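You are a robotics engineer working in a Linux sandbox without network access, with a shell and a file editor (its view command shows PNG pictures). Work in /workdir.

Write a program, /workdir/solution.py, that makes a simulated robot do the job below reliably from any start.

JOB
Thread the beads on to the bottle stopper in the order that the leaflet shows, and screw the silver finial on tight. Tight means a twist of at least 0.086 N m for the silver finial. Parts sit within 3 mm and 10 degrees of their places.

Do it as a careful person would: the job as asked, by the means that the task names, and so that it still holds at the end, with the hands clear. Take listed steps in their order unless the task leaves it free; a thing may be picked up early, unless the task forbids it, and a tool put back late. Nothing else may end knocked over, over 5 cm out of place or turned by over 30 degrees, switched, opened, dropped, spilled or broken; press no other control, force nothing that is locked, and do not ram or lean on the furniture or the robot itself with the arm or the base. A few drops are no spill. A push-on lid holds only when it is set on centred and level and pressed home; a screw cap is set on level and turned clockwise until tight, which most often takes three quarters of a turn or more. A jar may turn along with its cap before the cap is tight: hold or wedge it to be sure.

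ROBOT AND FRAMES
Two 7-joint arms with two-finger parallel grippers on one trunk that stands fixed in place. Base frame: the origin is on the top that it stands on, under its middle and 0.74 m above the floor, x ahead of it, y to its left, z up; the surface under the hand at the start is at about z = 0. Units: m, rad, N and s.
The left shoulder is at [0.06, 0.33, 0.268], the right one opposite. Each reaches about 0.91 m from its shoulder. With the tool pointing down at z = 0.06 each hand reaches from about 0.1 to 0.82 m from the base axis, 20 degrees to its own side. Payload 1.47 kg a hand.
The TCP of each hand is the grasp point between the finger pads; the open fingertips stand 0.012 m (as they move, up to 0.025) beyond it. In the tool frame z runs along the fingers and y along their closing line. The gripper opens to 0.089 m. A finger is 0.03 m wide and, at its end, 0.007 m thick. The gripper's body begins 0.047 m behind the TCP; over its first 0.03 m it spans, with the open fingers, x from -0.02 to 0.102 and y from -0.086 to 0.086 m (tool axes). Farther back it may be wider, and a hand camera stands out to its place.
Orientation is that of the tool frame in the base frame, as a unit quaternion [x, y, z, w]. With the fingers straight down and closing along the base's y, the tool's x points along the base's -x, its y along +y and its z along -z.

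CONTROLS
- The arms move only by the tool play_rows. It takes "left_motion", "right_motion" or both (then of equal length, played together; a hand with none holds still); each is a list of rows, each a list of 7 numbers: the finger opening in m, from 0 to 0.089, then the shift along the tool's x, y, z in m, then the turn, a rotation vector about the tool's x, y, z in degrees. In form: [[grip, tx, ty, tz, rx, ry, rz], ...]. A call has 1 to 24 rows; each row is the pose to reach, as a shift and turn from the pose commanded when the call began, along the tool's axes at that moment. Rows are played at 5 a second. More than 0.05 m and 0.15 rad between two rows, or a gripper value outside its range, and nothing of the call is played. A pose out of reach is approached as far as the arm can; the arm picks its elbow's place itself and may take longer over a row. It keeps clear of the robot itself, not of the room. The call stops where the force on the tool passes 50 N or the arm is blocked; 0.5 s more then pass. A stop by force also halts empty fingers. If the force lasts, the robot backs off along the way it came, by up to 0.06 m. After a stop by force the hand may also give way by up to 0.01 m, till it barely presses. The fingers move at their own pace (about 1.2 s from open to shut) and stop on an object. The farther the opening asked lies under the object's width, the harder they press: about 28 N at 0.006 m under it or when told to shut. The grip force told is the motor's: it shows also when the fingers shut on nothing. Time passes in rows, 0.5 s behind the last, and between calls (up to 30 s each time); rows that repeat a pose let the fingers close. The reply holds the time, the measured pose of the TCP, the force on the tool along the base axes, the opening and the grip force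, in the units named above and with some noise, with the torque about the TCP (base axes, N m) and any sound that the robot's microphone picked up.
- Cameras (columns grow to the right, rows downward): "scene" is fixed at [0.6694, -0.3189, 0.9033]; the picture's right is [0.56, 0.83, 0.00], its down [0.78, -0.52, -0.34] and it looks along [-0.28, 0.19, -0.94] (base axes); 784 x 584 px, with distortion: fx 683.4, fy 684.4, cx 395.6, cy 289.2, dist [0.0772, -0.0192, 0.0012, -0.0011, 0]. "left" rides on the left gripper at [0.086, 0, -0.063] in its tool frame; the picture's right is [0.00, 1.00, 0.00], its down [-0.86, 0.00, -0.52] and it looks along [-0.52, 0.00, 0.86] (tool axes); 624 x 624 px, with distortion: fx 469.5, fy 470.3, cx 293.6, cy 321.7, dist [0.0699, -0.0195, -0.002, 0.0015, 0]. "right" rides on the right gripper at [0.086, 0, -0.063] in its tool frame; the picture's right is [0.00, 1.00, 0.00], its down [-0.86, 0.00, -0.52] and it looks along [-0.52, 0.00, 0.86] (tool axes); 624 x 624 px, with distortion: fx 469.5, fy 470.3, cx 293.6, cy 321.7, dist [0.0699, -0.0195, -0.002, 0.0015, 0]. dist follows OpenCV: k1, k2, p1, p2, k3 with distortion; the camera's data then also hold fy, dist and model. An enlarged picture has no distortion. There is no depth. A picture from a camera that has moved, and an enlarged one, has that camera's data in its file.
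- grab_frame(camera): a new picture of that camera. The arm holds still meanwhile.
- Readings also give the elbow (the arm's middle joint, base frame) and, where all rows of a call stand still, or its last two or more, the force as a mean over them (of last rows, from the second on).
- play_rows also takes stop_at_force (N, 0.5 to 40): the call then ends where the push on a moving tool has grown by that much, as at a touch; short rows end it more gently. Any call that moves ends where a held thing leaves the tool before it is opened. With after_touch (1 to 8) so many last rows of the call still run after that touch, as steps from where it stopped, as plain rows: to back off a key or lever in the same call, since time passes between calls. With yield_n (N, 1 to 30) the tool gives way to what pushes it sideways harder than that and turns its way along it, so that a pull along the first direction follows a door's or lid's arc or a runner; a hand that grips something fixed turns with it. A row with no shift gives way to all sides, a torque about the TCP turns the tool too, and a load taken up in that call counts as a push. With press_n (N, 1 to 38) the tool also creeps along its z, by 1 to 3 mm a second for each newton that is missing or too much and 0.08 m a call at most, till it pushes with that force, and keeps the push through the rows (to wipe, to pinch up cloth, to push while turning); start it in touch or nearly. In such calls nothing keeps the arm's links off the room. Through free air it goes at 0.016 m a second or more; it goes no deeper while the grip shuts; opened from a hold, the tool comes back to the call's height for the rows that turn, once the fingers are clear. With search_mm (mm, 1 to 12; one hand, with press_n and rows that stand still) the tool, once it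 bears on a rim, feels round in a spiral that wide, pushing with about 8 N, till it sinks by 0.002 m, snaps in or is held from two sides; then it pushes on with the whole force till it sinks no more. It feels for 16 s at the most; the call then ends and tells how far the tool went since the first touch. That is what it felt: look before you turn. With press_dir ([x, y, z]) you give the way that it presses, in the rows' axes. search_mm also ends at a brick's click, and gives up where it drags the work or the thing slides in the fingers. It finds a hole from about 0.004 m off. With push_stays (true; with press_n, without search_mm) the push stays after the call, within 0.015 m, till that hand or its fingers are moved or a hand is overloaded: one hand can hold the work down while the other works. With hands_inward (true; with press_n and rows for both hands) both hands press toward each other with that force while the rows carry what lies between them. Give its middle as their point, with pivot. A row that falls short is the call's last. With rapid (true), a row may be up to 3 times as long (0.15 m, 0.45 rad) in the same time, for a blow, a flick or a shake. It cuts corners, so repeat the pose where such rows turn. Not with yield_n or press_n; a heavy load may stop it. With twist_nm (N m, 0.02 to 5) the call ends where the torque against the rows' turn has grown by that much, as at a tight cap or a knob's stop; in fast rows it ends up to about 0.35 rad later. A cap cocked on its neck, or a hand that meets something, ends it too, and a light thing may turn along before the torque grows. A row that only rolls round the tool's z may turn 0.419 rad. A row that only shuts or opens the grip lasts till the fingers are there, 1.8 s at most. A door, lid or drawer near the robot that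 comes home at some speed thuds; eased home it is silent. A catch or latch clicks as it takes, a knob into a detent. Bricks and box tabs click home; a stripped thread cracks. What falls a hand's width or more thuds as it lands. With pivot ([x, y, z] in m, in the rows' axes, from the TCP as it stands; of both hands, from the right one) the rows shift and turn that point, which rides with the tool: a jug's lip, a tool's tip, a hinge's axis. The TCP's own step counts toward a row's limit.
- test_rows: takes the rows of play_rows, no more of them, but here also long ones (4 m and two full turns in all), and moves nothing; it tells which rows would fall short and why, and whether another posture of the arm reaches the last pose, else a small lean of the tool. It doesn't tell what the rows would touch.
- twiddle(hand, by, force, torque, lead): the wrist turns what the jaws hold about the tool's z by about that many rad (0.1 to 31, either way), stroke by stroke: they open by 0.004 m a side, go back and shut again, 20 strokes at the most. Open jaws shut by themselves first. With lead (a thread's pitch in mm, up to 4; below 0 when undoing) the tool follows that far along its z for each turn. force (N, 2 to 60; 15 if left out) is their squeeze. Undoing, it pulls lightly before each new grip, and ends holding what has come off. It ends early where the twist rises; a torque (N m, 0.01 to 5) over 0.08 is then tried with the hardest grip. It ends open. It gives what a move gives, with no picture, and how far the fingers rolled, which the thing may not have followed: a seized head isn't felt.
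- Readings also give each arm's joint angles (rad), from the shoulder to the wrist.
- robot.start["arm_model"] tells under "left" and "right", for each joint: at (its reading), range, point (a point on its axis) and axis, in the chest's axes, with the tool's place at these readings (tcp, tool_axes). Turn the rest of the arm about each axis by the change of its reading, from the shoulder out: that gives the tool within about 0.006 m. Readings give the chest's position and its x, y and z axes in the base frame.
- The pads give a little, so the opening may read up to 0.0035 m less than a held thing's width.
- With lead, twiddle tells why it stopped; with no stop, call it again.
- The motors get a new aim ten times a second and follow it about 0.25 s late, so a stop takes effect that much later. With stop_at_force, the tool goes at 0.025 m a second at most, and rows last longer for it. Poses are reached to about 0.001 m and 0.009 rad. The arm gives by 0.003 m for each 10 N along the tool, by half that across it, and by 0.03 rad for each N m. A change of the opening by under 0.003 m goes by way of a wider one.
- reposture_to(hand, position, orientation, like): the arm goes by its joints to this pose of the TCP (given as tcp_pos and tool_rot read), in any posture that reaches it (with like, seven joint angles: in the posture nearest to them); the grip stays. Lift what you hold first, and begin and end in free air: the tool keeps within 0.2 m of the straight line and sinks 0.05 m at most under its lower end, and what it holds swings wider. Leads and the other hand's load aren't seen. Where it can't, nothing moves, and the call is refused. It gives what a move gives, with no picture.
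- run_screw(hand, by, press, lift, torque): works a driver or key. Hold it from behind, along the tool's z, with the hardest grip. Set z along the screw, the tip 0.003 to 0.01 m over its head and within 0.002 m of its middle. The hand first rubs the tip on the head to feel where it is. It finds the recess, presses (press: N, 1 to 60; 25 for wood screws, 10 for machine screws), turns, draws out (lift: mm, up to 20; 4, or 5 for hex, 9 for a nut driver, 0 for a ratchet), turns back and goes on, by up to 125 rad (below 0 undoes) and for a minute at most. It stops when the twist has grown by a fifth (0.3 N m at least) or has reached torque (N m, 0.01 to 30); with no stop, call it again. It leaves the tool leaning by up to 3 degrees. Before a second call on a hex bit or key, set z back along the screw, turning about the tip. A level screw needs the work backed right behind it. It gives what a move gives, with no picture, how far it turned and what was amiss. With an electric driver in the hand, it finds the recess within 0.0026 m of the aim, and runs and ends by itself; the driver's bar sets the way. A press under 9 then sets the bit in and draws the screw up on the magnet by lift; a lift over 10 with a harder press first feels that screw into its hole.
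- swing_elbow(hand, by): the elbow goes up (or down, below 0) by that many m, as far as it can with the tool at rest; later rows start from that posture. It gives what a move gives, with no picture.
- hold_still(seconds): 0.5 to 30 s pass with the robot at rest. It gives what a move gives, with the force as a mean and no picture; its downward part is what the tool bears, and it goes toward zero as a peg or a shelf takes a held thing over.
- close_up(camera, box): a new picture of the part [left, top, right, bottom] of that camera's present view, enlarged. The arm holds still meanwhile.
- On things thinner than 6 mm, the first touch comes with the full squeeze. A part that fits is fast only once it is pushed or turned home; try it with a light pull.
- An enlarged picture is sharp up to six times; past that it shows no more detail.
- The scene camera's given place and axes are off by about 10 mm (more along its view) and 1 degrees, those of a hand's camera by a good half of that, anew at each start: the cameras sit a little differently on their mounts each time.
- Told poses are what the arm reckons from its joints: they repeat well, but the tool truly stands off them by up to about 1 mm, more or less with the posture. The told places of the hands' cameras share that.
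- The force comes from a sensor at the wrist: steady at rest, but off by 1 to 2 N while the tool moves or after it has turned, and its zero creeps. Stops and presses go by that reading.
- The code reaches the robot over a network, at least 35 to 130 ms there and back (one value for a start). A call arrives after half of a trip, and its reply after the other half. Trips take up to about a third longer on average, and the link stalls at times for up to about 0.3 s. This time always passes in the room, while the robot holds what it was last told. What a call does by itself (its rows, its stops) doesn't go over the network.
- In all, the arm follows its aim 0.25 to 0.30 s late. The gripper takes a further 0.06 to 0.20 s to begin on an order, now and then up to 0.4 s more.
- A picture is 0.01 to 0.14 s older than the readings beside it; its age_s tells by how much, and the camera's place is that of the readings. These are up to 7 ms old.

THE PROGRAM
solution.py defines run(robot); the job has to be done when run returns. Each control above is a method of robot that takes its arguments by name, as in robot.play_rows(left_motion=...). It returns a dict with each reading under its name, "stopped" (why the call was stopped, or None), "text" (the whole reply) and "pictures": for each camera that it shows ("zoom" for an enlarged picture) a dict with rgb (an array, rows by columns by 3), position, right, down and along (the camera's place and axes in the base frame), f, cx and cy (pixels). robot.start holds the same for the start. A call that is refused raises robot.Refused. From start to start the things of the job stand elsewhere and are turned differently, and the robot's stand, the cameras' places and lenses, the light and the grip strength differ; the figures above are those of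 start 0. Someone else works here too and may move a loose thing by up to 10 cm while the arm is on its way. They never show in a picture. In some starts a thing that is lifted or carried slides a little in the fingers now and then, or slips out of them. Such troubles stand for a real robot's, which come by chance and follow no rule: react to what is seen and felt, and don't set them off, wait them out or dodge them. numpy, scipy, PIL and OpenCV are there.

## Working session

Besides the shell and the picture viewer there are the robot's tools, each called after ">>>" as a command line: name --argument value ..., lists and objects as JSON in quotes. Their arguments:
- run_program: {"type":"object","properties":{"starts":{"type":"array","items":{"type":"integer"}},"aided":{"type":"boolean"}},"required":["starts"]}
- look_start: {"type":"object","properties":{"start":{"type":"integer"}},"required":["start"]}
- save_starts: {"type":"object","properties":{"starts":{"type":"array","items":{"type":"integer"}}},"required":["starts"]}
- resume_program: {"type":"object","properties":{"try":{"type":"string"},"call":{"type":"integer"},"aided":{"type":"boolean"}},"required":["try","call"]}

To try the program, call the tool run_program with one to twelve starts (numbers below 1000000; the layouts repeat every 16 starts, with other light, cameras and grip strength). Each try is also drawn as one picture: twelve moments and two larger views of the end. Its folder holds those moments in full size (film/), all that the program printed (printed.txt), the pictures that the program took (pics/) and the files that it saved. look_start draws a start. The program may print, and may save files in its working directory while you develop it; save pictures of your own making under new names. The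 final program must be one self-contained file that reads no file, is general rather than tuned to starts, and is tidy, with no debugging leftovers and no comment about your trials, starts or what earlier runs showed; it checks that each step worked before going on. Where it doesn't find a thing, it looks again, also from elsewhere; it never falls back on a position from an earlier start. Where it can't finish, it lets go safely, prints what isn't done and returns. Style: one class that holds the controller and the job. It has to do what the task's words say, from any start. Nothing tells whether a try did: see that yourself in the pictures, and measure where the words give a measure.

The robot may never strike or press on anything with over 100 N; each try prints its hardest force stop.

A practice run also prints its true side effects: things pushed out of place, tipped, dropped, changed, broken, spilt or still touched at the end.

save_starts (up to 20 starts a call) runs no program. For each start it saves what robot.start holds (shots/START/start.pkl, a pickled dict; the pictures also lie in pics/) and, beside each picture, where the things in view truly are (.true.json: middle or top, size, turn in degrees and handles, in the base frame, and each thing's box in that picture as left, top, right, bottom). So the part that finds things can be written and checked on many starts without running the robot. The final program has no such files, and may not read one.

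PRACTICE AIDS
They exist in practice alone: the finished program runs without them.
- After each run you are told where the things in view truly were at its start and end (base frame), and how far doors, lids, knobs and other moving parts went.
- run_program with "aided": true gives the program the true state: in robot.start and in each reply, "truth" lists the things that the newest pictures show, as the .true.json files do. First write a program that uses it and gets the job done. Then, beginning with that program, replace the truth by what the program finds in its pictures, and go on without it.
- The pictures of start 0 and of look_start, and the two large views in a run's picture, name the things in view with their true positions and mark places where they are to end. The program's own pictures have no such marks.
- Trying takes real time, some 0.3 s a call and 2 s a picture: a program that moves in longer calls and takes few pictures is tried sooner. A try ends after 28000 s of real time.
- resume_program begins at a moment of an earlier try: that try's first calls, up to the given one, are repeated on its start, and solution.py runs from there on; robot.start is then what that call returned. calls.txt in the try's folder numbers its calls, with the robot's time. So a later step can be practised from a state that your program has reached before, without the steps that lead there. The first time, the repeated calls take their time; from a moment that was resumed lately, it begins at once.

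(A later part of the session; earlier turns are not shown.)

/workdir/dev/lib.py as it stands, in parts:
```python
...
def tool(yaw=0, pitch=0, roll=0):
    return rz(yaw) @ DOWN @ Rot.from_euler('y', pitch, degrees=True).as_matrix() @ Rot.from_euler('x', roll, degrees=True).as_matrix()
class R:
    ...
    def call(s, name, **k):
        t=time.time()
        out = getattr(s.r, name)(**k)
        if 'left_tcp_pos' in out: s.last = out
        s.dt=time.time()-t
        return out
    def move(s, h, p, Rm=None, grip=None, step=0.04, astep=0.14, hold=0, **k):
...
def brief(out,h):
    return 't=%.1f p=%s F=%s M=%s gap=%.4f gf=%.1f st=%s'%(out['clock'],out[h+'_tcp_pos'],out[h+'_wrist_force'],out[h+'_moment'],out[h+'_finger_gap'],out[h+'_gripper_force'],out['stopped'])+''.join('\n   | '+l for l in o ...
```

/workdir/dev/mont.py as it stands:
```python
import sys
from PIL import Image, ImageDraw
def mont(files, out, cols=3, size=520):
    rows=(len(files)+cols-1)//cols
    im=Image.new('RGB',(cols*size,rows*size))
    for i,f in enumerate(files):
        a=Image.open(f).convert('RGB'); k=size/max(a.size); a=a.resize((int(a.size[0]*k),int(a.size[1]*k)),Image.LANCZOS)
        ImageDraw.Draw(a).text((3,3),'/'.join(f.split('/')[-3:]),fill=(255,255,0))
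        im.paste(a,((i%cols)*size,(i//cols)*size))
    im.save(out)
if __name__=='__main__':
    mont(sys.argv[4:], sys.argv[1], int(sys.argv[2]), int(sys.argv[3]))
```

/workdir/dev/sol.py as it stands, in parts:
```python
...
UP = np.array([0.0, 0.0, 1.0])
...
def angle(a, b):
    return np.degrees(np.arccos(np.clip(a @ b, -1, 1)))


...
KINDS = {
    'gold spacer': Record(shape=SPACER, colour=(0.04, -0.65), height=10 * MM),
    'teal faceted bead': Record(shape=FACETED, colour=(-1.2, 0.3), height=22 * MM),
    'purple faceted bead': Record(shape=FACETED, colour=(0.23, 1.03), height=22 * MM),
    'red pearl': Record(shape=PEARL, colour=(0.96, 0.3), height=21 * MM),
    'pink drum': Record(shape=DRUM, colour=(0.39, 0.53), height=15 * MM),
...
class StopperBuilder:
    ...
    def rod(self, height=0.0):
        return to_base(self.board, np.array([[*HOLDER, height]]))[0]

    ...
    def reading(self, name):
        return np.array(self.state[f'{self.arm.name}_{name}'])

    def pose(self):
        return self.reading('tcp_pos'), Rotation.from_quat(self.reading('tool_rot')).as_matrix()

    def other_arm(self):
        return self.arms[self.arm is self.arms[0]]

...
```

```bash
        reply = self.call('close_up', camera=arm.name, box=[*(middle - half).tolist(), *(middle + half).tolist()])
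        return make_view(reply['pictures']['zoom'], arm.mount_error)


def run(robot):
    StopperBuilder(robot).work()
EOF
bash dev/mk.sh; cat > dev/t11.py <<'EOF'
import sys,time,pickle,json,glob; sys.path.insert(0,'dev')
from sol import *
np.set_printoptions(precision=2,suppress=True,linewidth=170)
st=pickle.load(open('shots/0/start.pkl','rb'))
B=StopperBuilder(Record(start=st)); B.leaflet=np.array([0.29,0,0])
for by in (-0.06,0.09):
  B.board=np.array([0.425,by,0]); room=B.room()
  for arm in B.arms:
    B.arm=arm; s=arm.side; print('==',by,arm.name)
    def P(n,p,a):
        t=time.time(); q=posture(arm,room,np.array(p),a); h=clearance(room,np.array(p)+hand_points(0.02,0.089)@a.T)
        if q is None or h<0.025 or arm.name=='left' and by<0: print(n,np.array(p),q,'%.3f'%h,'%.2fs'%(time.time()-t))
    P('park',[0.46,s*0.42,0.38],tool(180))
    for y in (0.17,0.3,0.06): P('near',[0.38,s*y,0.38],tool(0,15)); P('far',[0.46,s*y,0.39],tool(180,20))
    for yaw,pitch,pl,ex in CALIBRATION_LOOKS: a=tool(s*yaw,pitch); P('cal',B.lookout(B.rod(0.058),a,pl,ex),a)
    for ac in (0.03,-0.08,0.12):
        a=tool(180,-28); P('leaf',B.lookout(to_base(B.leaflet, np.array([[ac, STEP_ICONS[0, 1]]]) @ LEAFLET_FACE)[0],a,(0,0),0.12),a)
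    for yaw in (75,90,60,105,120):
        a=tool(s*yaw,87); p=B.rod(0.077)-0.015*a[:,2]; print('hold',yaw,posture(arm,room,p,a),posture(arm,room,overhead(p-0.07*a[:,2],a),a),'%.4f'%clearance(room,p+hand_points(0.05,0.05)@a.T))
    o=[]
    for lean in (-60,-45,-25,0,25,45,60,75,90,99):
        arm.grip=make_grip(CAP,np.array([0,0,0.019]),np.array([np.sin(np.radians(lean)),0,-np.cos(np.radians(lean))]))
        try: o.append((lean,int(B.threading_yaw())))
        except RuntimeError: o.append((lean,None))
    print(o)
EOF
python3 dev/t11.py
```

```text
== -0.06 left
park [0.46 0.42 0.38] [ 0.6  -0.29 -0.68  1.83 -0.18  1.54 -0.05] 0.312 0.01s
near [0.38 0.17 0.38] [ 0.6  -0.19 -0.18  1.77  0.07  1.79 -2.71] 0.235 0.00s
far [0.46 0.17 0.39] [ 0.6  -0.41 -0.11  2.08 -0.22  1.17  0.55] 0.301 0.00s
near [0.38 0.3  0.38] [ 1.   -0.41 -0.71  1.86 -0.17  1.85 -2.8 ] 0.235 0.01s
far [0.46 0.3  0.39] [ 0.6  -0.58 -0.37  2.17 -0.31  1.18  0.33] 0.301 0.01s
near [0.38 0.06 0.38] [ 0.63 -0.   -0.02  1.59  0.15  1.77 -2.52] 0.235 0.00s
far [0.46 0.06 0.39] [ 0.68 -0.2   0.01  1.89 -0.24  1.19  0.75] 0.301 0.00s
cal [ 0.47 -0.06  0.34] [ 0.76  0.32 -0.    1.32 -0.    1.5   0.76] 0.298 0.00s
cal [ 0.45 -0.06  0.26] [ 0.79  0.26 -0.    1.64 -0.    1.25  0.79] 0.239 0.00s
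cal [ 0.46 -0.09  0.26] [ 0.82  0.35 -0.    1.5  -0.    1.28  2.21] 0.208 0.00s
cal [0.38 0.01 0.26] [ 0.79 -0.09 -0.    2.06 -0.    1.17  1.14] 0.162 0.00s
cal [ 0.4  -0.07  0.28] [ 0.84 -0.11  0.01  2.14  0.11  0.73 -0.28] 0.171 0.00s
cal [ 0.32 -0.1   0.26] [ 1.02  0.09 -0.    1.86 -0.    1.2  -0.55] 0.093 0.00s
cal [ 0.44 -0.11  0.26] [ 0.85  0.36 -0.    1.49 -0.    1.29 -1.77] 0.204 0.00s
leaf [0.38 0.03 0.41] [ 0.63  0.25 -0.06  1.22  0.31  2.07  0.67] 0.248 0.00s
leaf [ 0.38 -0.08  0.41] None 0.248 0.01s
leaf [0.38 0.12 0.41] [ 0.6   0.08 -0.17  1.43  0.24  2.07  0.49] 0.248 0.00s
hold 75 [ 0.6   0.69 -0.27  2.16  1.73  1.65 -2.82] [ 0.6   0.05 -0.45  2.27  1.47  1.63 -2.32] 0.0035
hold 90 [ 0.6   0.58 -0.2   2.38  2.    1.54 -2.92] [ 0.6  -0.24 -0.36  2.56  1.65  1.3  -2.34] 0.0035
hold 60 [ 0.6   0.82 -0.31  1.9   1.52  1.78 -2.73] [ 0.6   0.34 -0.5   1.92  1.4   1.94 -2.3 ] 0.0035
hold 105 [ 1.    0.56 -0.45  2.56  2.45  1.61 -2.92] [ 0.6  -0.5  -0.17  2.77  1.99  0.96 -2.41] 0.0035
hold 120 None [ 0.64 -0.66  0.08  2.84  2.55  0.66 -2.62] -0.0447
[(-60, 270), (-45, 270), (-25, 270), (0, 110), (25, 110), (45, 110), (60, 110), (75, 110), (90, 110), (99, 90)]
== -0.06 right
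leaf [0.37 0.12 0.41] None 0.247 0.02s
hold 75 [ 0.6   0.74 -0.58  2.23  1.54  1.92 -2.91] [ 0.6   0.07 -0.78  2.25  1.26  1.89 -2.37] 0.0035
hold 90 [ 1.    0.87 -0.92  2.48  1.95  2.13 -2.88] [ 0.6  -0.32 -0.75  2.57  1.29  1.48 -2.3 ] 0.0035
hold 60 [ 0.6   0.87 -0.59  1.97  1.38  2.04 -2.88] [ 0.6   0.4  -0.81  1.91  1.27  2.23 -2.43] 0.0035
hold 105 [ 1.    0.68 -0.81  2.69  2.17  1.95 -2.92] [ 0.6  -0.75 -0.65  2.85  1.41  1.   -2.24] 0.0035
hold 120 None None -0.0041
[(-60, -270), (-45, -270), (-25, -270), (0, -110), (25, -110), (45, -110), (60, -110), (75, -110), (90, -90), (99, -110)]
== 0.09 left
leaf [ 0.38 -0.08  0.41] None 0.248 0.02s
hold 75 [ 0.3   0.67 -0.35  2.22  1.38  1.78 -2.92] [ 0.6   0.11 -0.87  2.22  1.22  1.97 -2.4 ] 0.0035
hold 90 [ 1.    0.98 -1.01  2.47  1.93  2.27 -2.89] [ 0.6  -0.32 -0.84  2.54  1.22  1.53 -2.3 ] 0.0035
hold 60 [ 0.6   0.91 -0.67  1.97  1.35  2.11 -2.92] [ 0.6   0.45 -0.9   1.88  1.24  2.32 -2.47] 0.0035
hold 105 [ 1.    0.77 -0.91  2.69  2.11  2.07 -2.92] [ 0.6  -0.8  -0.77  2.85  1.25  1.02 -2.18] 0.0035
hold 120 None None 0.0035
[(-60, 270), (-45, 270), (-25, 270), (0, 110), (25, 110), (45, 110), (60, 110), (75, 110), (90, 110), (99, 110)]
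== 0.09 right
leaf [0.37 0.12 0.41] None 0.247 0.02s
hold 75 [ 0.6   0.7  -0.2   2.12  1.77  1.58 -2.8 ] [ 0.6   0.07 -0.37  2.25  1.53  1.58 -2.31] 0.0035
hold 90 [ 0.6   0.59 -0.13  2.33  2.06  1.48 -2.91] [ 0.6  -0.21 -0.27  2.53  1.73  1.25 -2.35] 0.0035
hold 60 [ 0.6   0.83 -0.24  1.87  1.55  1.72 -2.7 ] [ 0.6   0.35 -0.43  1.9   1.43  1.88 -2.28] 0.0035
hold 105 [ 1.05  0.57 -0.42  2.51  2.53  1.56 -2.9 ] [ 0.6  -0.44 -0.07  2.72  2.1   0.94 -2.45] 0.0035
hold 120 None [ 0.73 -0.56  0.06  2.77  2.68  0.64 -2.75] -0.0447
[(-60, -270), (-45, -270), (-25, -270), (0, -110), (25, -110), (45, -110), (60, -110), (75, -110), (90, -110), (99, -110)]
```

```bash
cd /workdir && cat > dev/hooks.py <<'EOF'


# ---- dev hooks
import time as _time, traceback as _tb
np.set_printoptions(precision=1, suppress=True, linewidth=200)
_D = Record(B=None, fits=[], truth=[], t0=_time.time(), f=None)
def _log(*a):
    if _D.f is None: _D.f = open('dbg.txt', 'w')
    print('%5.0f/%4.0f' % (_D.B.state['clock'], _time.time() - _D.t0), _D.B.arm.name[0], *a, file=_D.f, flush=True)
_fit = fit
def fit(*a, **k):
    p = _fit(*a, **k); _D.fits.append(p); return p
def _err(c):
    if not _D.truth: return ''
    t = min(_D.truth, key=lambda t: np.linalg.norm(t['centre'] - c))
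    return 'err %s %s tilt %s' % (t['name'][:4], (c - t['centre']) * 1e3, t.get('tilt'))
def _sc(): return ' '.join('%.2f' % p.score for p in _D.fits[-3:])
def _wrap(name, say):
    old = getattr(StopperBuilder, name)
    def new(self, *a, **k):
        _D.B = self
        if name not in ('call', 'touch'): _D.fits.clear()
        try: out = old(self, *a, **k)
        except RuntimeError as e:
            _log(name, 'FAIL', e, _sc(), 'call', getattr(_D, 'n', 0)); raise
        s = say(self, out, *a, **k)
        if s: _log(name, s)
        return out
    setattr(StopperBuilder, name, new)
def _call(B, out, control, **k):
    _D.n = getattr(_D, 'n', 0) + 1
    if out.get('truth') and out.get('pictures'): _D.truth = out['truth']
    s = ''
    if out.get('stopped'): s += '%s #%d STOP %s' % (control, _D.n, out['stopped'])
    s += ''.join(' |' + l for l in out['text'].split('\n') if 'heard' in l or 'sound' in l)
    if 'left_tcp_pos' in out and B.reading('joint angles')[0] < 0.25: s += ' j1 %.2f' % B.reading('joint angles')[0]
    return s
_wrap('call', _call)
_wrap('calibrate', lambda B, o: 'mount %s %s rod %s' % (B.arm.mount_error[:3] * 1e3, np.degrees(B.arm.mount_error[3:]), B.rod() * 1e3))
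_wrap('survey', lambda B, o, a: 'board %s leaf %s ' % (B.board * [1e3, 1e3, 57.3], B.leaflet * [1e3, 1e3, 57.3]) + ' '.join('%s(%.0f,%.0f)%.2f' % (list(KINDS)[s.label][:2], *s.centre[:2] * 1e3, s.strength) for s in B.spots))
_wrap('find_stand', lambda B, o, a: '%s %s' % (B.rod()[:2] * 1e3, _sc()))
_wrap('inspect', lambda B, o, k, s: '%s #%d spot %s sc %s ' % (k, _D.n, s.centre[:2] * 1e3, _sc()) + ('c %s tilt %.0f az %.0f %s' % (o.centre * 1e3, angle(o.axis, UP), np.degrees(np.arctan2(o.axis[1], o.axis[0])), _err(o.centre)) if o else 'NONE'))
_wrap('choose_grasp', lambda B, o, r, G: '%s yaw %.0f tilt %.0f lean %.0f grip %s free %.1f cost %.1f (best %.1f of %d)' % (o[0].name, np.degrees(np.arctan2(-o[1].axes[0, 1], o[1].axes[1, 1])), angle(o[1].axes[:, 2], -UP), o[1].grip.lean, o[1].grip.centre * 1e3, o[1].free * 1e3, o[1].cost, G[0].cost, len(G)))
_wrap('pick', lambda B, o, k, p: 'last look %s shift %s gap %.1f force %.0f' % (_sc(), (_D.fits[-1].centre - p.centre) * 1e3, B.reading('finger_gap') * 1e3, B.reading('gripper_force')))
_wrap('measure_grip', lambda B, o: '#%d %s c %s lean %.1f roll %.1f moved %.1f %s' % (_D.n, _sc(), B.arm.grip.centre * 1e3, B.arm.grip.lean, np.degrees(B.arm.grip.axis[1]), o * 1e3, _err(_D.fits[-1].centre)))
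def _touch(B, o, p, a, **k):
    pos, ax = B.pose()
    return 'short %s F %s' % ((pos - p) * 1e3, B.reading('wrist_force')) + (' part z %.1f' % ((pos + ax @ B.arm.grip.centre)[2] * 1e3) if B.arm.grip else '')
_wrap('touch', _touch)
_wrap('see_on_stack', lambda B, o, k: '%s #%d %s ' % (k, _D.n, _sc()) + ('%s %s' % ((o.centre - B.rod()) * 1e3, _err(o.centre)) if o else 'NONE %s' % ((_D.fits[-1].centre - B.rod()) * 1e3)))
_wrap('hold_stopper', lambda B, o: '#%d gap %.1f F %s' % (_D.n, B.reading('finger_gap') * 1e3, B.reading('wrist_force')))
_wrap('stroke', lambda B, o, *a: '#%d %s -> %s z %.1f' % (_D.n, a[0], o and round(o, 3), B.pose()[0][2] * 1e3))
_wrap('roll', lambda B, o, d, **k: 'F %s Mz %.3f other F %s Mz %.3f gf %.0f p %s' % (B.reading('wrist_force'), B.reading('moment')[2], np.array(B.state[B.other_arm().name + '_wrist_force']), B.state[B.other_arm().name + '_moment'][2], B.reading('gripper_force'), B.pose()[0] * 1e3))
_wrap('put_down', lambda B, o: 'at %s' % (B.pose()[0] * 1e3))
EOF
cat > dev/mk.sh <<'EOF'
#!/bin/bash
cd /workdir; cat src/*.py > dev/sol.py
if [ "$1" = dev ]; then cat dev/sol.py dev/hooks.py > solution.py; fi
if [ "$1" = final ]; then cp dev/sol.py solution.py; fi
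EOF
bash dev/mk.sh dev; python3 -c "import solution"
```

```text
(no output)
```

>>> run_program --starts '[0]' --aided true

```text
start 0: the program ran to its end; ended at 362 s after 234 calls; force stops 0; side effects: none; picture: runs/017_start0/film.png
truly, at the start (base frame, m): gold spacer bead middle [0.392, -0.325, 0.005], turned 166.0 degrees; teal faceted bead middle [0.351, 0.074, 0.019], turned -80.0 degrees; white pearl bead middle [0.396, -0.235, 0.019], turned 55.0 degrees; pink drum bead middle [0.523, -0.081, 0.016], turned -9.0 degrees; gold spacer bead middle [0.331, -0.097, 0.013], turned 28.0 degrees; silver finial middle [0.472, -0.05, 0.021], turned 58.0 degrees; bottle stopper middle [0.395, -0.06, 0.085], turned 90.0 degrees; stopper leaflet middle [0.181, -0.005, 0.133], turned 87.0 degrees; bead board middle [0.425, -0.06, 0.029], turned 90.0 degrees; red pearl bead middle [0.475, 0.085, 0.019], turned 90.0 degrees; purple faceted bead middle [0.475, -0.205, 0.019], turned 90.0 degrees
truly, at the end (base frame, m): gold spacer bead middle [0.392, -0.325, 0.005], turned 166.0 degrees; white pearl bead middle [0.396, -0.235, 0.019], turned 55.0 degrees; pink drum bead middle [0.523, -0.081, 0.016], turned -9.0 degrees; gold spacer bead middle [0.395, -0.061, 0.077], turned 113.0 degrees; silver finial middle [0.472, -0.05, 0.021], turned 58.0 degrees; purple faceted bead middle [0.475, -0.205, 0.019], turned 90.0 degrees
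The leaflet shows: gold spacer, teal faceted bead, white pearl, pink drum, gold spacer.
The teal faceted bead: the arm was stopped (stopped (left hand): the held thing left the tool; the commanded pose is now the measured one).
The teal faceted bead: not found.
The teal faceted bead: not found.
The teal faceted bead: not found.
The teal faceted bead: not found.
The teal faceted bead: not found.
Stopped: the teal faceted bead did not get on to the stopper.
Not done: thread the teal faceted bead, thread the white pearl, thread the pink drum, thread the gold spacer, screw the finial on tight.
```

```bash
cd /workdir; cut -c1-260 runs/017_start0/dbg.txt | head -50; sed -n 60,110p runs/017_start0/calls.txt | cut -c1-150
```

```text
   27/  45 l calibrate mount [-2.7  1.8  0.8] [-0.3  0.1  0.3] rod [394.1 -61.2   0. ]
   58/  94 r calibrate mount [-1.2  1.5 -1.3] [ 0.2  0.4 -0.5] rod [393.5 -61.4   0. ]
   62/ 102 r find_stand [393.5 -61.3] 0.72
   62/ 103 r survey board [423.5 -61.5  -0.2] leaf [277.5 -10.   -3.2] pu(474,-206)0.90 te(350,74)0.88 wh(394,-236)0.87 pi(522,-82)0.85 re(474,84)0.83 go(330,-98)0.74 go(390,-322)0.69 wh(474,-52)0.66
   74/ 125 r inspect gold spacer #54 spot [330. -98.] sc 0.70 c [329.6 -98.4  13.6] tilt 0 az 74 err gold [-1.4 -1.4  0.6] tilt 0
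   74/ 126 r choose_grasp right yaw 179 tilt 0 lean 0 grip [ 0.   0.  20.6] free 8.0 cost -7.7 (best -7.7 of 526)
   87/ 143 r touch short [-0.1  0.2 -0.5] F [-0.2 -0.4 -1. ]
   91/ 150 r pick last look 0.68 shift [ 0.8  0.4 -0. ] gap 20.7 force 28
   91/ 152 r measure_grip #64 0.55 c [-0.2  0.3 20.1] lean -0.2 roll 0.0 moved 0.7 err gold [-1.5 -1.1 -1. ] tilt 0
   94/ 158 r find_stand [393.7 -61.4] 0.74
   96/ 164 r measure_grip #68 0.54 c [-1.  -0.4 21.3] lean -0.6 roll -0.1 moved 1.7 err gold [-0.7 -1.4 -0.9] tilt 0
  100/ 170 r touch short [-0.4 -0.2  0.1] F [-0.1  0.2 -0.3] part z 154.1
  103/ 177 r touch short [ 0.7 -0.  -0.1] F [-0.2  0.  -0.2] part z 105.9
  108/ 185 r find_stand [393.7 -61.3] 0.68
  110/ 191 r see_on_stack gold spacer #78 0.68 0.63 [ 0.2  0.5 77.2] err gold [-1.1 -0.9  0.2] tilt 0
  120/ 213 l inspect teal faceted bead #88 spot [350.  74.] sc 0.81 c [350.1  73.   18.9] tilt 0 az 18 err teal [-0.9 -1.  -0.1] tilt 0
  120/ 214 l choose_grasp left yaw -177 tilt 0 lean 0 grip [ 0.   0.  18.5] free 8.0 cost -8.0 (best -8.0 of 1096)
  135/ 229 l touch short [-0.4 -0.3  0.1] F [-0.1  0.1  0.1]
  139/ 237 l pick last look 0.80 shift [-0.1 -0.7  0.1] gap 25.5 force 23
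  139/ 238 l measure_grip #98 0.74 c [ 0.6  1.4 18.2] lean 0.1 roll 0.2 moved 1.6 err teal [-1.  -2.1  0.1] tilt 0
  141/ 242 l call reposture_to #99 STOP stopped (left hand): the held thing left the tool; the commanded pose is now the measured one |heard: thud, thud
  141/ 242 l find_stand FAIL the arm was stopped (stopped (left hand): the held thing left the tool; the commanded pose is now the measured one)  call 99
  143/ 244 l put_down at [405.7 -96.4 255.1]
  144/ 249 l find_stand [393.9 -61.2] 0.63
  150/ 261 l find_stand [394.1 -61.2] 0.63
  153/ 266 l see_on_stack teal faceted bead #110 0.63 0.11 NONE [-0.3 -2.1 89.6]
  178/ 303 r find_stand [393.5 -61.7] 0.67
  178/ 304 r survey board [423.5 -61.8  -0.2] leaf [277.5   3.   -3.2] pu(474,-206)0.90 pi(522,-82)0.86 wh(394,-236)0.84 re(474,84)0.84 wh(472,-46)0.76 go(390,-326)0.68 wh(226,-214)0.42 wh(530,428)0.34 wh(272,-172)0.31 wh(344,174)0.31 wh(150,446)0.30 wh(150,-4
  180/ 306 r put_down at [420.9 -34.2 254.5]
  181/ 309 r find_stand [393.5 -61.5] 0.67
  187/ 320 r find_stand [393.7 -61.6] 0.64
  189/ 325 r see_on_stack teal faceted bead #133 0.64 0.12 NONE [-2.2 -1.9 88.8]
  214/ 364 l find_stand [393.9 -61.3] 0.63
  214/ 365 l survey board [423.9 -61.4  -0.2] leaf [277.5 -11.5  -3.2] pu(474,-208)0.90 wh(394,-236)0.88 pi(520,-82)0.85 re(474,84)0.84 wh(474,-52)0.75 go(390,-318)0.72
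  214/ 365 l put_down at [418.8 -88.7 254.5]
  216/ 368 l find_stand [393.9 -61.1] 0.63
  222/ 379 l find_stand [394.  -61.1] 0.62
  225/ 385 l see_on_stack teal faceted bead #155 0.62 0.10 NONE [ 0.  -1.8 90. ]
  250/ 421 r find_stand [393.8 -61.5] 0.66
  250/ 422 r survey board [423.8 -61.5   0.1] leaf [277.5 -10.   -3.2] pu(474,-206)0.91 pi(522,-82)0.86 wh(394,-236)0.86 re(474,84)0.83 go(390,-322)0.70 wh(474,-52)0.66 wh(530,298)0.34
  250/ 422 r put_down at [421.  -35.8 255.6]
  252/ 426 r find_stand [393.7 -61.4] 0.67
  258/ 436 r find_stand [393.6 -61.5] 0.64
  261/ 441 r see_on_stack teal faceted bead #177 0.64 0.11 NONE [-2.3 -1.7 88.9]
  286/ 476 l find_stand [393.9 -61.1] 0.63
  286/ 476 l survey board [423.9 -61.2  -0.1] leaf [277.5   2.   -3.2] pu(474,-206)0.90 pi(522,-82)0.86 wh(394,-236)0.85 re(474,84)0.84 wh(472,-46)0.74 go(390,-326)0.67 wh(226,-216)0.51 wh(530,426)0.34
  286/ 476 l put_down at [418.9 -88.4 254.2]
  288/ 480 l find_stand [393.8 -61.2] 0.63
  294/ 492 l find_stand [394.1 -61.4] 0.62
  297/ 499 l see_on_stack teal faceted bead #199 0.62 0.11 NONE [ 0.1 -0.  91.9]
60 84.9 s play_rows
61 86.8 s play_rows
62 88.5 s play_rows
63 90.8 s play_rows
64 90.9 s close_up
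65 94.0 s reposture_to
66 94.1 s close_up
67 96.2 s play_rows
68 96.3 s close_up
69 97.2 s play_rows
70 100.1 s play_rows
71 103.3 s play_rows
72 104.6 s play_rows
73 106.2 s play_rows
74 107.7 s reposture_to
75 107.8 s close_up
76 108.0 s close_up
77 110.3 s reposture_to
78 110.4 s close_up
79 113.0 s reposture_to
80 115.4 s reposture_to
81 115.5 s close_up
82 115.7 s grab_frame
83 117.5 s reposture_to
84 117.6 s close_up
85 117.7 s grab_frame
86 120.3 s reposture_to
87 120.4 s close_up
88 120.6 s grab_frame
89 126.5 s reposture_to
90 128.4 s play_rows
91 130.2 s play_rows
92 130.3 s close_up
93 131.2 s play_rows
94 133.1 s play_rows
95 134.9 s play_rows
96 136.4 s play_rows
97 138.6 s play_rows
98 138.7 s close_up
99 141.4 s reposture_to
100 142.6 s play_rows
101 143.9 s reposture_to
102 144.0 s close_up
103 144.2 s close_up
104 146.6 s reposture_to
105 146.7 s close_up
106 150.1 s reposture_to
107 150.2 s close_up
108 150.4 s close_up
109 152.7 s reposture_to
110 152.8 s close_up
```

View /workdir/runs/017_start0/film.png

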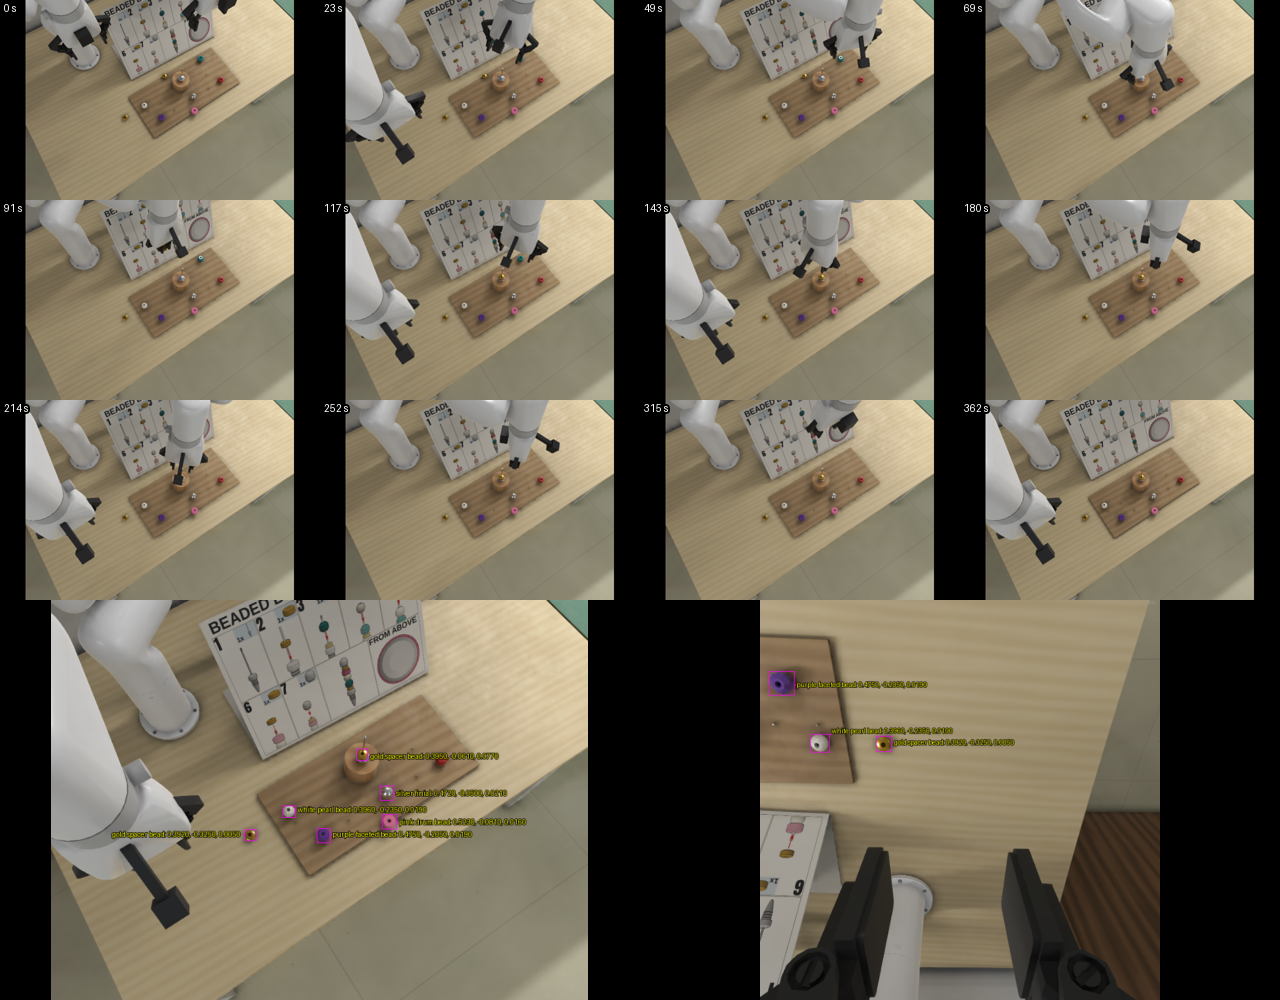

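```bash
cd /workdir && ls runs/017_start0/pics | grep png | sed -n 40,75p | tr '\n' ' '; ls runs/017_start0/film; python3 dev/mont.py pics/m1.png 4 480 runs/017_start0/pics/{064,068,092,098}_zoom.png $(ls runs/017_start0/pics/1[1-2][0-9]_{left,right}.png | sort | head -4)
```

```text
102_left.png 104_zoom.png 105_left.png 110_zoom.png 117_zoom.png 122_zoom.png 123_zoom.png 125_zoom.png 128_zoom.png 129_zoom.png 131_zoom.png 135_left.png 137_left.png 141_right.png 143_right.png 145_zoom.png 149_zoom.png 150_zoom.png 152_zoom.png 154_zoom.png 155_zoom.png 158_zoom.png 161_right.png 164_right.png 167_left.png 169_left.png 172_zoom.png 174_zoom.png 175_zoom.png 177_zoom.png 179_zoom.png 180_zoom.png 182_zoom.png 186_left.png 188_left.png 192_right.png 00_0s.png
01_23s.png
02_49s.png
03_69s.png
04_91s.png
05_117s.png
06_143s.png
07_180s.png
08_214s.png
09_252s.png
10_315s.png
11_362s.pngls: cannot access 'runs/017_start0/pics/1[1-2][0-9]_left.png': No such file or directory
ls: cannot access 'runs/017_start0/pics/1[1-2][0-9]_right.png': No such file or directory
Traceback (most recent call last):
  File "/workdir/dev/mont.py", line 12, in <module>
    mont(sys.argv[4:], sys.argv[1], int(sys.argv[2]), int(sys.argv[3]))
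    ~~~~^^^^^^^^^^^^^^^^^^^^^^^^^^^^^^^^^^^^^^^^^^^^^^^^^^^^^^^^^^^^^^^
  File "/workdir/dev/mont.py", line 7, in mont
    a=Image.open(f).convert('RGB'); k=size/max(a.size); a=a.resize((int(a.size[0]*k),int(a.size[1]*k)),Image.LANCZOS)
      ~~~~~~~~~~^^^
FileNotFoundError: [Errno 2] No such file or directory: 'runs/017_start0/pics/064_zoom.png'
```

View /workdir/pics/m1.png

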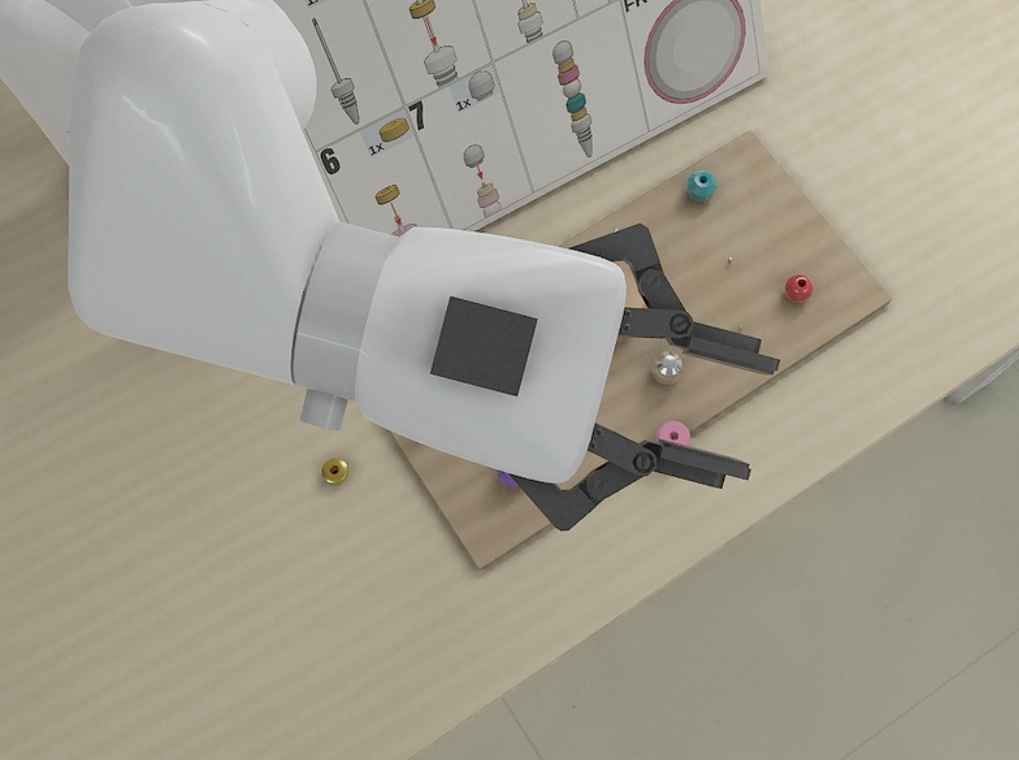

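```bash
cd /workdir && cat > dev/pc.py <<'EOF'
import sys,glob; sys.path.insert(0,'dev')
from mont import mont
def table(run):
    calls=[l.split() for l in open(run+'/calls.txt') if l[0].isdigit()]
    ids=[int(c[0]) for c in calls if c[3] in('close_up','grab_frame')]
    fs=sorted(glob.glob(run+'/pics/*.png'),key=lambda f:int(f.split('/')[-1].split('_')[0]))
    fs=[f for f in fs if not f.split('/')[-1].startswith('000_')]
    if len(ids)!=len(fs): print('mismatch',len(ids),len(fs))
    return dict(zip(ids[::-1],fs[::-1]))
if __name__=='__main__':
    T=table(glob.glob('runs/'+sys.argv[1]+'*')[0]); fs=[T[min(k for k in T if k>=int(a))] for a in sys.argv[2:]]
    mont(fs,'pics/m1.png',min(4,len(fs)),440 if len(fs)>3 else 600)
EOF
python3 dev/pc.py 017 64 68 92 98 102 112 114 118; ls runs/017_start0/pics/*.png | wc -l; sed -n 111,124p runs/017_start0/calls.txt
```

```text
110
111 153.7 s play_rows
112 160.2 s reposture_to
113 160.3 s grab_frame
114 164.7 s reposture_to
115 164.8 s grab_frame
116 166.1 s reposture_to
117 170.0 s reposture_to
118 170.1 s grab_frame
119 174.4 s reposture_to
120 174.6 s grab_frame
121 177.6 s reposture_to
122 177.7 s close_up
123 179.8 s play_rows
124 180.6 s reposture_to
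```

View /workdir/pics/m1.png

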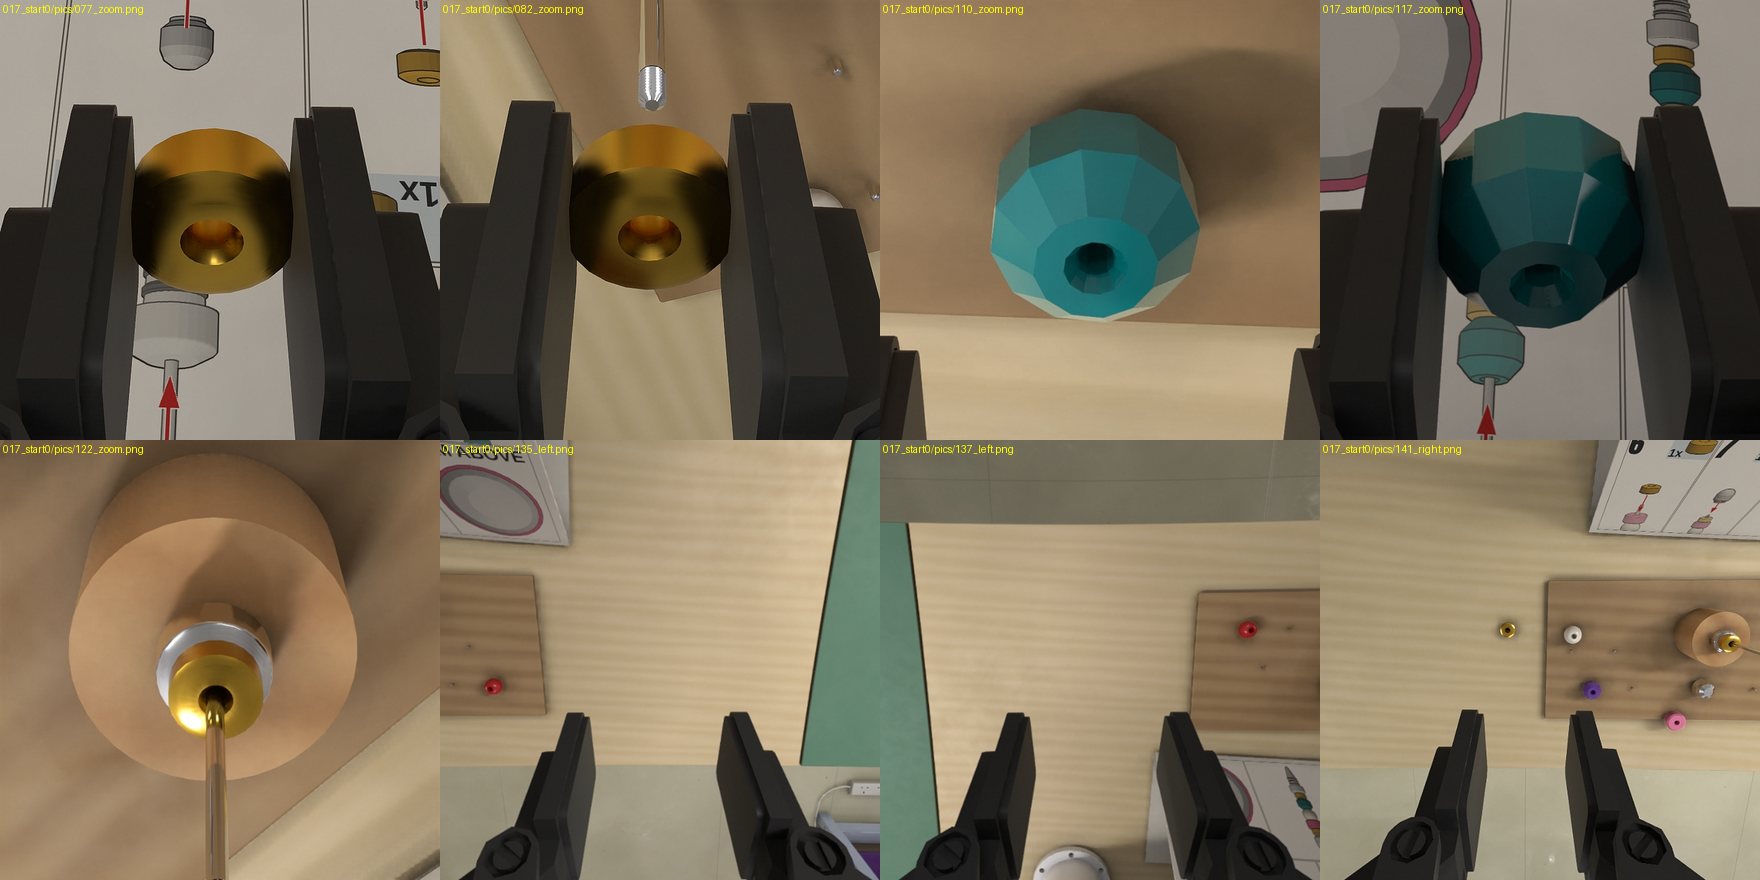

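```bash
cd /workdir && cat > dev/e12.py <<'EOF'
def run(robot):
    r=R(robot); h='left'; r.grip[h]=0.017
    r.last=r.call('grab_frame',camera=h); p,Rm=r.pose(h); print(p)
    for i in range(4):
        out=r.move(h,p+np.array([0.05,-0.16,0])*(i+1)/4,Rm,step=0.01)
        print(brief(out,h))
        if out['stopped']: break
    for i in range(3):
        out=r.call('grab_frame',camera='scene'); print(out['clock'],[(t['centre'],t['tilt']) for t in out['truth'] if t['name'][:4]=='teal'])
        r.call('hold_still',seconds=0.5)
EOF
cat dev/lib.py dev/e12.py > solution.py
```

```text
(no output)
```

>>> resume_program --try "017_start0" --call 98 --aided true

```text
start 0: the program crashed; ended at 139 s after 1 calls; force stops 0; side effects: bead teal is still touched; picture: runs/018_start0/film.png
truly, at the start (base frame, m): gold spacer bead middle [0.392, -0.325, 0.005], turned 166.0 degrees; teal faceted bead middle [0.351, 0.074, 0.019], turned -80.0 degrees; white pearl bead middle [0.396, -0.235, 0.019], turned 55.0 degrees; pink drum bead middle [0.523, -0.081, 0.016], turned -9.0 degrees; gold spacer bead middle [0.331, -0.097, 0.013], turned 28.0 degrees; silver finial middle [0.472, -0.05, 0.021], turned 58.0 degrees; bottle stopper middle [0.395, -0.06, 0.085], turned 90.0 degrees; stopper leaflet middle [0.181, -0.005, 0.133], turned 87.0 degrees; bead board middle [0.425, -0.06, 0.029], turned 90.0 degrees; red pearl bead middle [0.475, 0.085, 0.019], turned 90.0 degrees; purple faceted bead middle [0.475, -0.205, 0.019], turned 90.0 degrees
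truly, at the end (base frame, m): gold spacer bead middle [0.392, -0.325, 0.005], turned 166.0 degrees; teal faceted bead middle [0.352, 0.073, 0.237], turned -79.0 degrees; white pearl bead middle [0.396, -0.235, 0.019], turned 55.0 degrees; pink drum bead middle [0.523, -0.081, 0.016], turned -9.0 degrees; gold spacer bead middle [0.395, -0.06, 0.077], turned 113.0 degrees; silver finial middle [0.472, -0.05, 0.021], turned 58.0 degrees; bottle stopper middle [0.395, -0.06, 0.085], turned 90.0 degrees; stopper leaflet middle [0.181, -0.005, 0.133], turned 87.0 degrees; red pearl bead middle [0.475, 0.085, 0.019], turned 90.0 degrees; bead board middle [0.425, -0.06, 0.029], turned 90.0 degrees; purple faceted bead middle [0.475, -0.205, 0.019], turned 90.0 degrees
Traceback (most recent call last):
  File "solution.py", line 78, in run
    r.last=r.call('grab_frame',camera=h); p,Rm=r.pose(h); print(p)
                                               ~~~~~~^^^
  File "solution.py", line 13, in pose
    return np.array(s.last[h+'_tcp_pos']), Rot.from_quat(s.last[h+'_tool_rot']).as_matrix()
                    ~~~~~~^^^^^^^^^^^^^^
KeyError: 'left_tcp_pos'
```

```bash
cd /workdir && sed -i "s/r.last=r.call('grab_frame',camera=h);/r.move.__self__.last=r.call('hold_still',seconds=0.5);/" dev/e12.py && cat dev/lib.py dev/e12.py > solution.py
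```

```text
(no output)
```

>>> resume_program --try "017_start0" --call 98 --aided true

```text
start 0: the program crashed; ended at 147 s after 6 calls; force stops 0; side effects: bead teal is still touched; picture: runs/019_start0/film.png
truly, at the start (base frame, m): gold spacer bead middle [0.392, -0.325, 0.005], turned 166.0 degrees; teal faceted bead middle [0.351, 0.074, 0.019], turned -80.0 degrees; white pearl bead middle [0.396, -0.235, 0.019], turned 55.0 degrees; pink drum bead middle [0.523, -0.081, 0.016], turned -9.0 degrees; gold spacer bead middle [0.331, -0.097, 0.013], turned 28.0 degrees; silver finial middle [0.472, -0.05, 0.021], turned 58.0 degrees; bottle stopper middle [0.395, -0.06, 0.085], turned 90.0 degrees; stopper leaflet middle [0.181, -0.005, 0.133], turned 87.0 degrees; bead board middle [0.425, -0.06, 0.029], turned 90.0 degrees; red pearl bead middle [0.475, 0.085, 0.019], turned 90.0 degrees; purple faceted bead middle [0.475, -0.205, 0.019], turned 90.0 degrees
truly, at the end (base frame, m): gold spacer bead middle [0.392, -0.325, 0.005], turned 166.0 degrees; teal faceted bead middle [0.402, -0.087, 0.236], turned -79.0 degrees; white pearl bead middle [0.396, -0.235, 0.019], turned 55.0 degrees; pink drum bead middle [0.523, -0.081, 0.016], turned -9.0 degrees; gold spacer bead middle [0.395, -0.06, 0.077], turned 113.0 degrees; silver finial middle [0.472, -0.05, 0.021], turned 58.0 degrees; bottle stopper middle [0.395, -0.06, 0.085], turned 90.0 degrees; bead board middle [0.425, -0.06, 0.029], turned 90.0 degrees; purple faceted bead middle [0.475, -0.205, 0.019], turned 90.0 degrees; stopper leaflet middle [0.181, -0.005, 0.133], turned 87.0 degrees; red pearl bead middle [0.475, 0.085, 0.019], turned 90.0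 degrees
[0.3501 0.0721 0.2553]
t=141.5 p=[0.363, 0.0319, 0.2557] F=[0.2, 0.3, -0.2] M=[-0.05, 0.03, 0.0] gap=0.0255 gf=22.4 st=None
t=143.3 p=[0.3747, -0.0077, 0.2546] F=[0.1, 0.0, -0.2] M=[-0.01, 0.02, 0.0] gap=0.0255 gf=22.7 st=None
t=145.0 p=[0.3886, -0.0482, 0.2561] F=[0.3, -0.1, -0.6] M=[0.01, 0.05, 0.0] gap=0.0255 gf=22.6 st=None
t=146.6 p=[0.3999, -0.0879, 0.2547] F=[0.0, -0.1, -0.2] M=[0.01, 0.0, 0.0] gap=0.0255 gf=23.5 st=None
Traceback (most recent call last):
  File "solution.py", line 84, in run
    out=r.call('grab_frame',camera='scene'); print(out['clock'],[(t['centre'],t['tilt']) for t in out['truth'] if t['name'][:4]=='teal'])
                                                   ~~~^^^^^^^^^
KeyError: 'clock'
```

```bash
cd /workdir && head -c 600 runs/017_start0/calls.txt; cat > dev/e12.py <<'EOF'
def run(robot):
    r=R(robot); h='left'; r.grip[h]=0.017
    def st(): print([(t['centre'],t['tilt'],t['yaw']) for t in r.call('grab_frame',camera='scene')['truth']+r.call('grab_frame',camera=h)['truth'] if t['name'][:4]=='teal'])
    for p,yaw in (([0.4057,-0.0964,0.255],110),([0.35,0.072,0.255],183),([0.4057,-0.0964,0.255],110),([0.35,0.072,0.255],270),([0.4057,-0.0964,0.255],20)):
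        out=r.call('reposture_to',hand=h,position=p,orientation=list(Rot.from_matrix(tool(yaw)).as_quat()),like=[0.85,0.2,0,1.7,0,1.2,0.85+np.radians(yaw-180)])
        print(brief(out,h)); st()
        if out['stopped']: break
    for i in range(2): r.call('hold_still',seconds=0.5); st()
EOF
cat dev/lib.py dev/e12.py > solution.py
```

```text
1 3.5 s reposture_to
2 4.9 s reposture_to
3 5.0 s grab_frame
4 9.4 s reposture_to
5 9.6 s grab_frame
6 12.4 s reposture_to
7 12.5 s close_up
8 14.1 s reposture_to
9 14.2 s close_up
10 16.8 s reposture_to
11 16.9 s close_up
12 19.1 s reposture_to
13 19.2 s close_up
14 20.3 s play_rows
15 22.7 s reposture_to
16 22.8 s close_up
17 24.3 s reposture_to
18 24.4 s close_up
19 26.9 s reposture_to
20 27.0 s close_up
21 29.9 s reposture_to
22 33.8 s reposture_to
23 33.9 s grab_frame
24 38.4 s reposture_to
25 38.6 s grab_frame
26 41.5 s reposture_to
27 41.6 s close_up
28 43.8 s reposture_to
29 43.9 s clo
```

>>> resume_program --try "017_start0" --call 98 --aided true

```text
start 0: the program ran to its end; ended at 154 s after 21 calls; force stops 0; side effects: none; picture: runs/020_start0/film.png
truly, at the start (base frame, m): gold spacer bead middle [0.392, -0.325, 0.005], turned 166.0 degrees; teal faceted bead middle [0.351, 0.074, 0.019], turned -80.0 degrees; white pearl bead middle [0.396, -0.235, 0.019], turned 55.0 degrees; pink drum bead middle [0.523, -0.081, 0.016], turned -9.0 degrees; gold spacer bead middle [0.331, -0.097, 0.013], turned 28.0 degrees; silver finial middle [0.472, -0.05, 0.021], turned 58.0 degrees; bottle stopper middle [0.395, -0.06, 0.085], turned 90.0 degrees; stopper leaflet middle [0.181, -0.005, 0.133], turned 87.0 degrees; bead board middle [0.425, -0.06, 0.029], turned 90.0 degrees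; red pearl bead middle [0.475, 0.085, 0.019], turned 90.0 degrees; purple faceted bead middle [0.475, -0.205, 0.019], turned 90.0 degrees
truly, at the end (base frame, m): gold spacer bead middle [0.392, -0.325, 0.005], turned 166.0 degrees; teal faceted bead middle [0.351, 0.073, 0.019], turned 12.0 degrees; white pearl bead middle [0.396, -0.235, 0.019], turned 55.0 degrees; pink drum bead middle [0.523, -0.081, 0.016], turned -9.0 degrees; gold spacer bead middle [0.395, -0.06, 0.077], turned 113.0 degrees; silver finial middle [0.472, -0.05, 0.021], turned 58.0 degrees; bottle stopper middle [0.395, -0.06, 0.085], turned 90.0 degrees; stopper leaflet middle [0.181, -0.005, 0.133], turned 87.0 degrees; red pearl bead middle [0.475, 0.085, 0.019], turned 90.0 degrees; bead board middle [0.425, -0.06, 0.029], turned 90.0 degrees; purple faceted bead middle [0.475, -0.205, 0.019], turned 90.0 degrees
t=140.8 p=[0.4061, -0.0966, 0.2551] F=[0.3, 0.0, 0.1] M=[-0.01, 0.06, 0.01] gap=0.0255 gf=22.9 st=None
[([0.407, -0.097, 0.236], 0, -152.0), ([0.407, -0.098, 0.236], 0, -152.0)]
t=143.1 p=[0.35, 0.0724, 0.2546] F=[0.0, -0.3, -0.1] M=[0.03, -0.01, 0.0] gap=0.0255 gf=22.9 st=None
[([0.352, 0.073, 0.236], 0, -79.0), ([0.352, 0.073, 0.236], 0, -79.0)]
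t=145.4 p=[0.4055, -0.0967, 0.255] F=[0.2, -0.1, 0.0] M=[-0.02, 0.05, 0.01] gap=0.0255 gf=22.9 st=None
[([0.407, -0.097, 0.236], 0, -152.0), ([0.407, -0.097, 0.236], 0, -152.0)]
t=149.4 p=[0.3502, 0.0717, 0.2552] F=[0.2, 0.0, 0.0] M=[-0.04, 0.05, 0.01] gap=0.0255 gf=0.3 st=None
[([0.351, 0.073, 0.105], 0, 11.0), ([0.351, 0.073, 0.058], 0, 12.0)]
t=150.6 p=[0.3502, 0.0717, 0.2552] F=[0.3, 0.0, -0.2] M=[-0.04, 0.06, 0.01] gap=0.0167 gf=0.1 st=stopped (left hand): the held thing left the tool; the commanded pose is now the measured one
   | stopped (left hand): the held thing left the tool; the commanded pose is now the measured one
[([0.351, 0.073, 0.019], 0, 12.0), ([0.351, 0.073, 0.019], 0, 12.0)]
[([0.351, 0.073, 0.019], 0, 12.0), ([0.351, 0.073, 0.019], 0, 12.0)]
[([0.351, 0.073, 0.019], 0, 12.0), ([0.351, 0.073, 0.019], 0, 12.0)]
```

```bash
cd /workdir && cat > dev/e12.py <<'EOF'
def run(robot):
    r=R(robot); h='left'; r.grip[h]=0.017
    def st(c): print(c,[(t['centre'],t['tilt'],t['yaw']) for t in r.call('grab_frame',camera=c)['truth'] if t['name'][:4]=='teal'])
    for i in range(3): st('scene'); r.call('hold_still',seconds=0.5)
    for h,p,Rm in (('right',[0.45,-0.55,0.5],tool(-90,-10)),('right',[0.45,-0.5,0.5],tool(-180,-10)),('right',[0.6,-0.35,0.5],tool(0,10)),('left',[0.45,0.4,0.5],tool(180,-10)),('left',[0.6,0.1,0.5],tool(0,10))):
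        try: r.call('reposture_to',hand=h,position=p,orientation=list(Rot.from_matrix(Rm).as_quat()))
        except robot.Refused as e: print(e); continue
        st(h)
EOF
cat dev/lib.py dev/e12.py > solution.py
```

```text
(no output)
```

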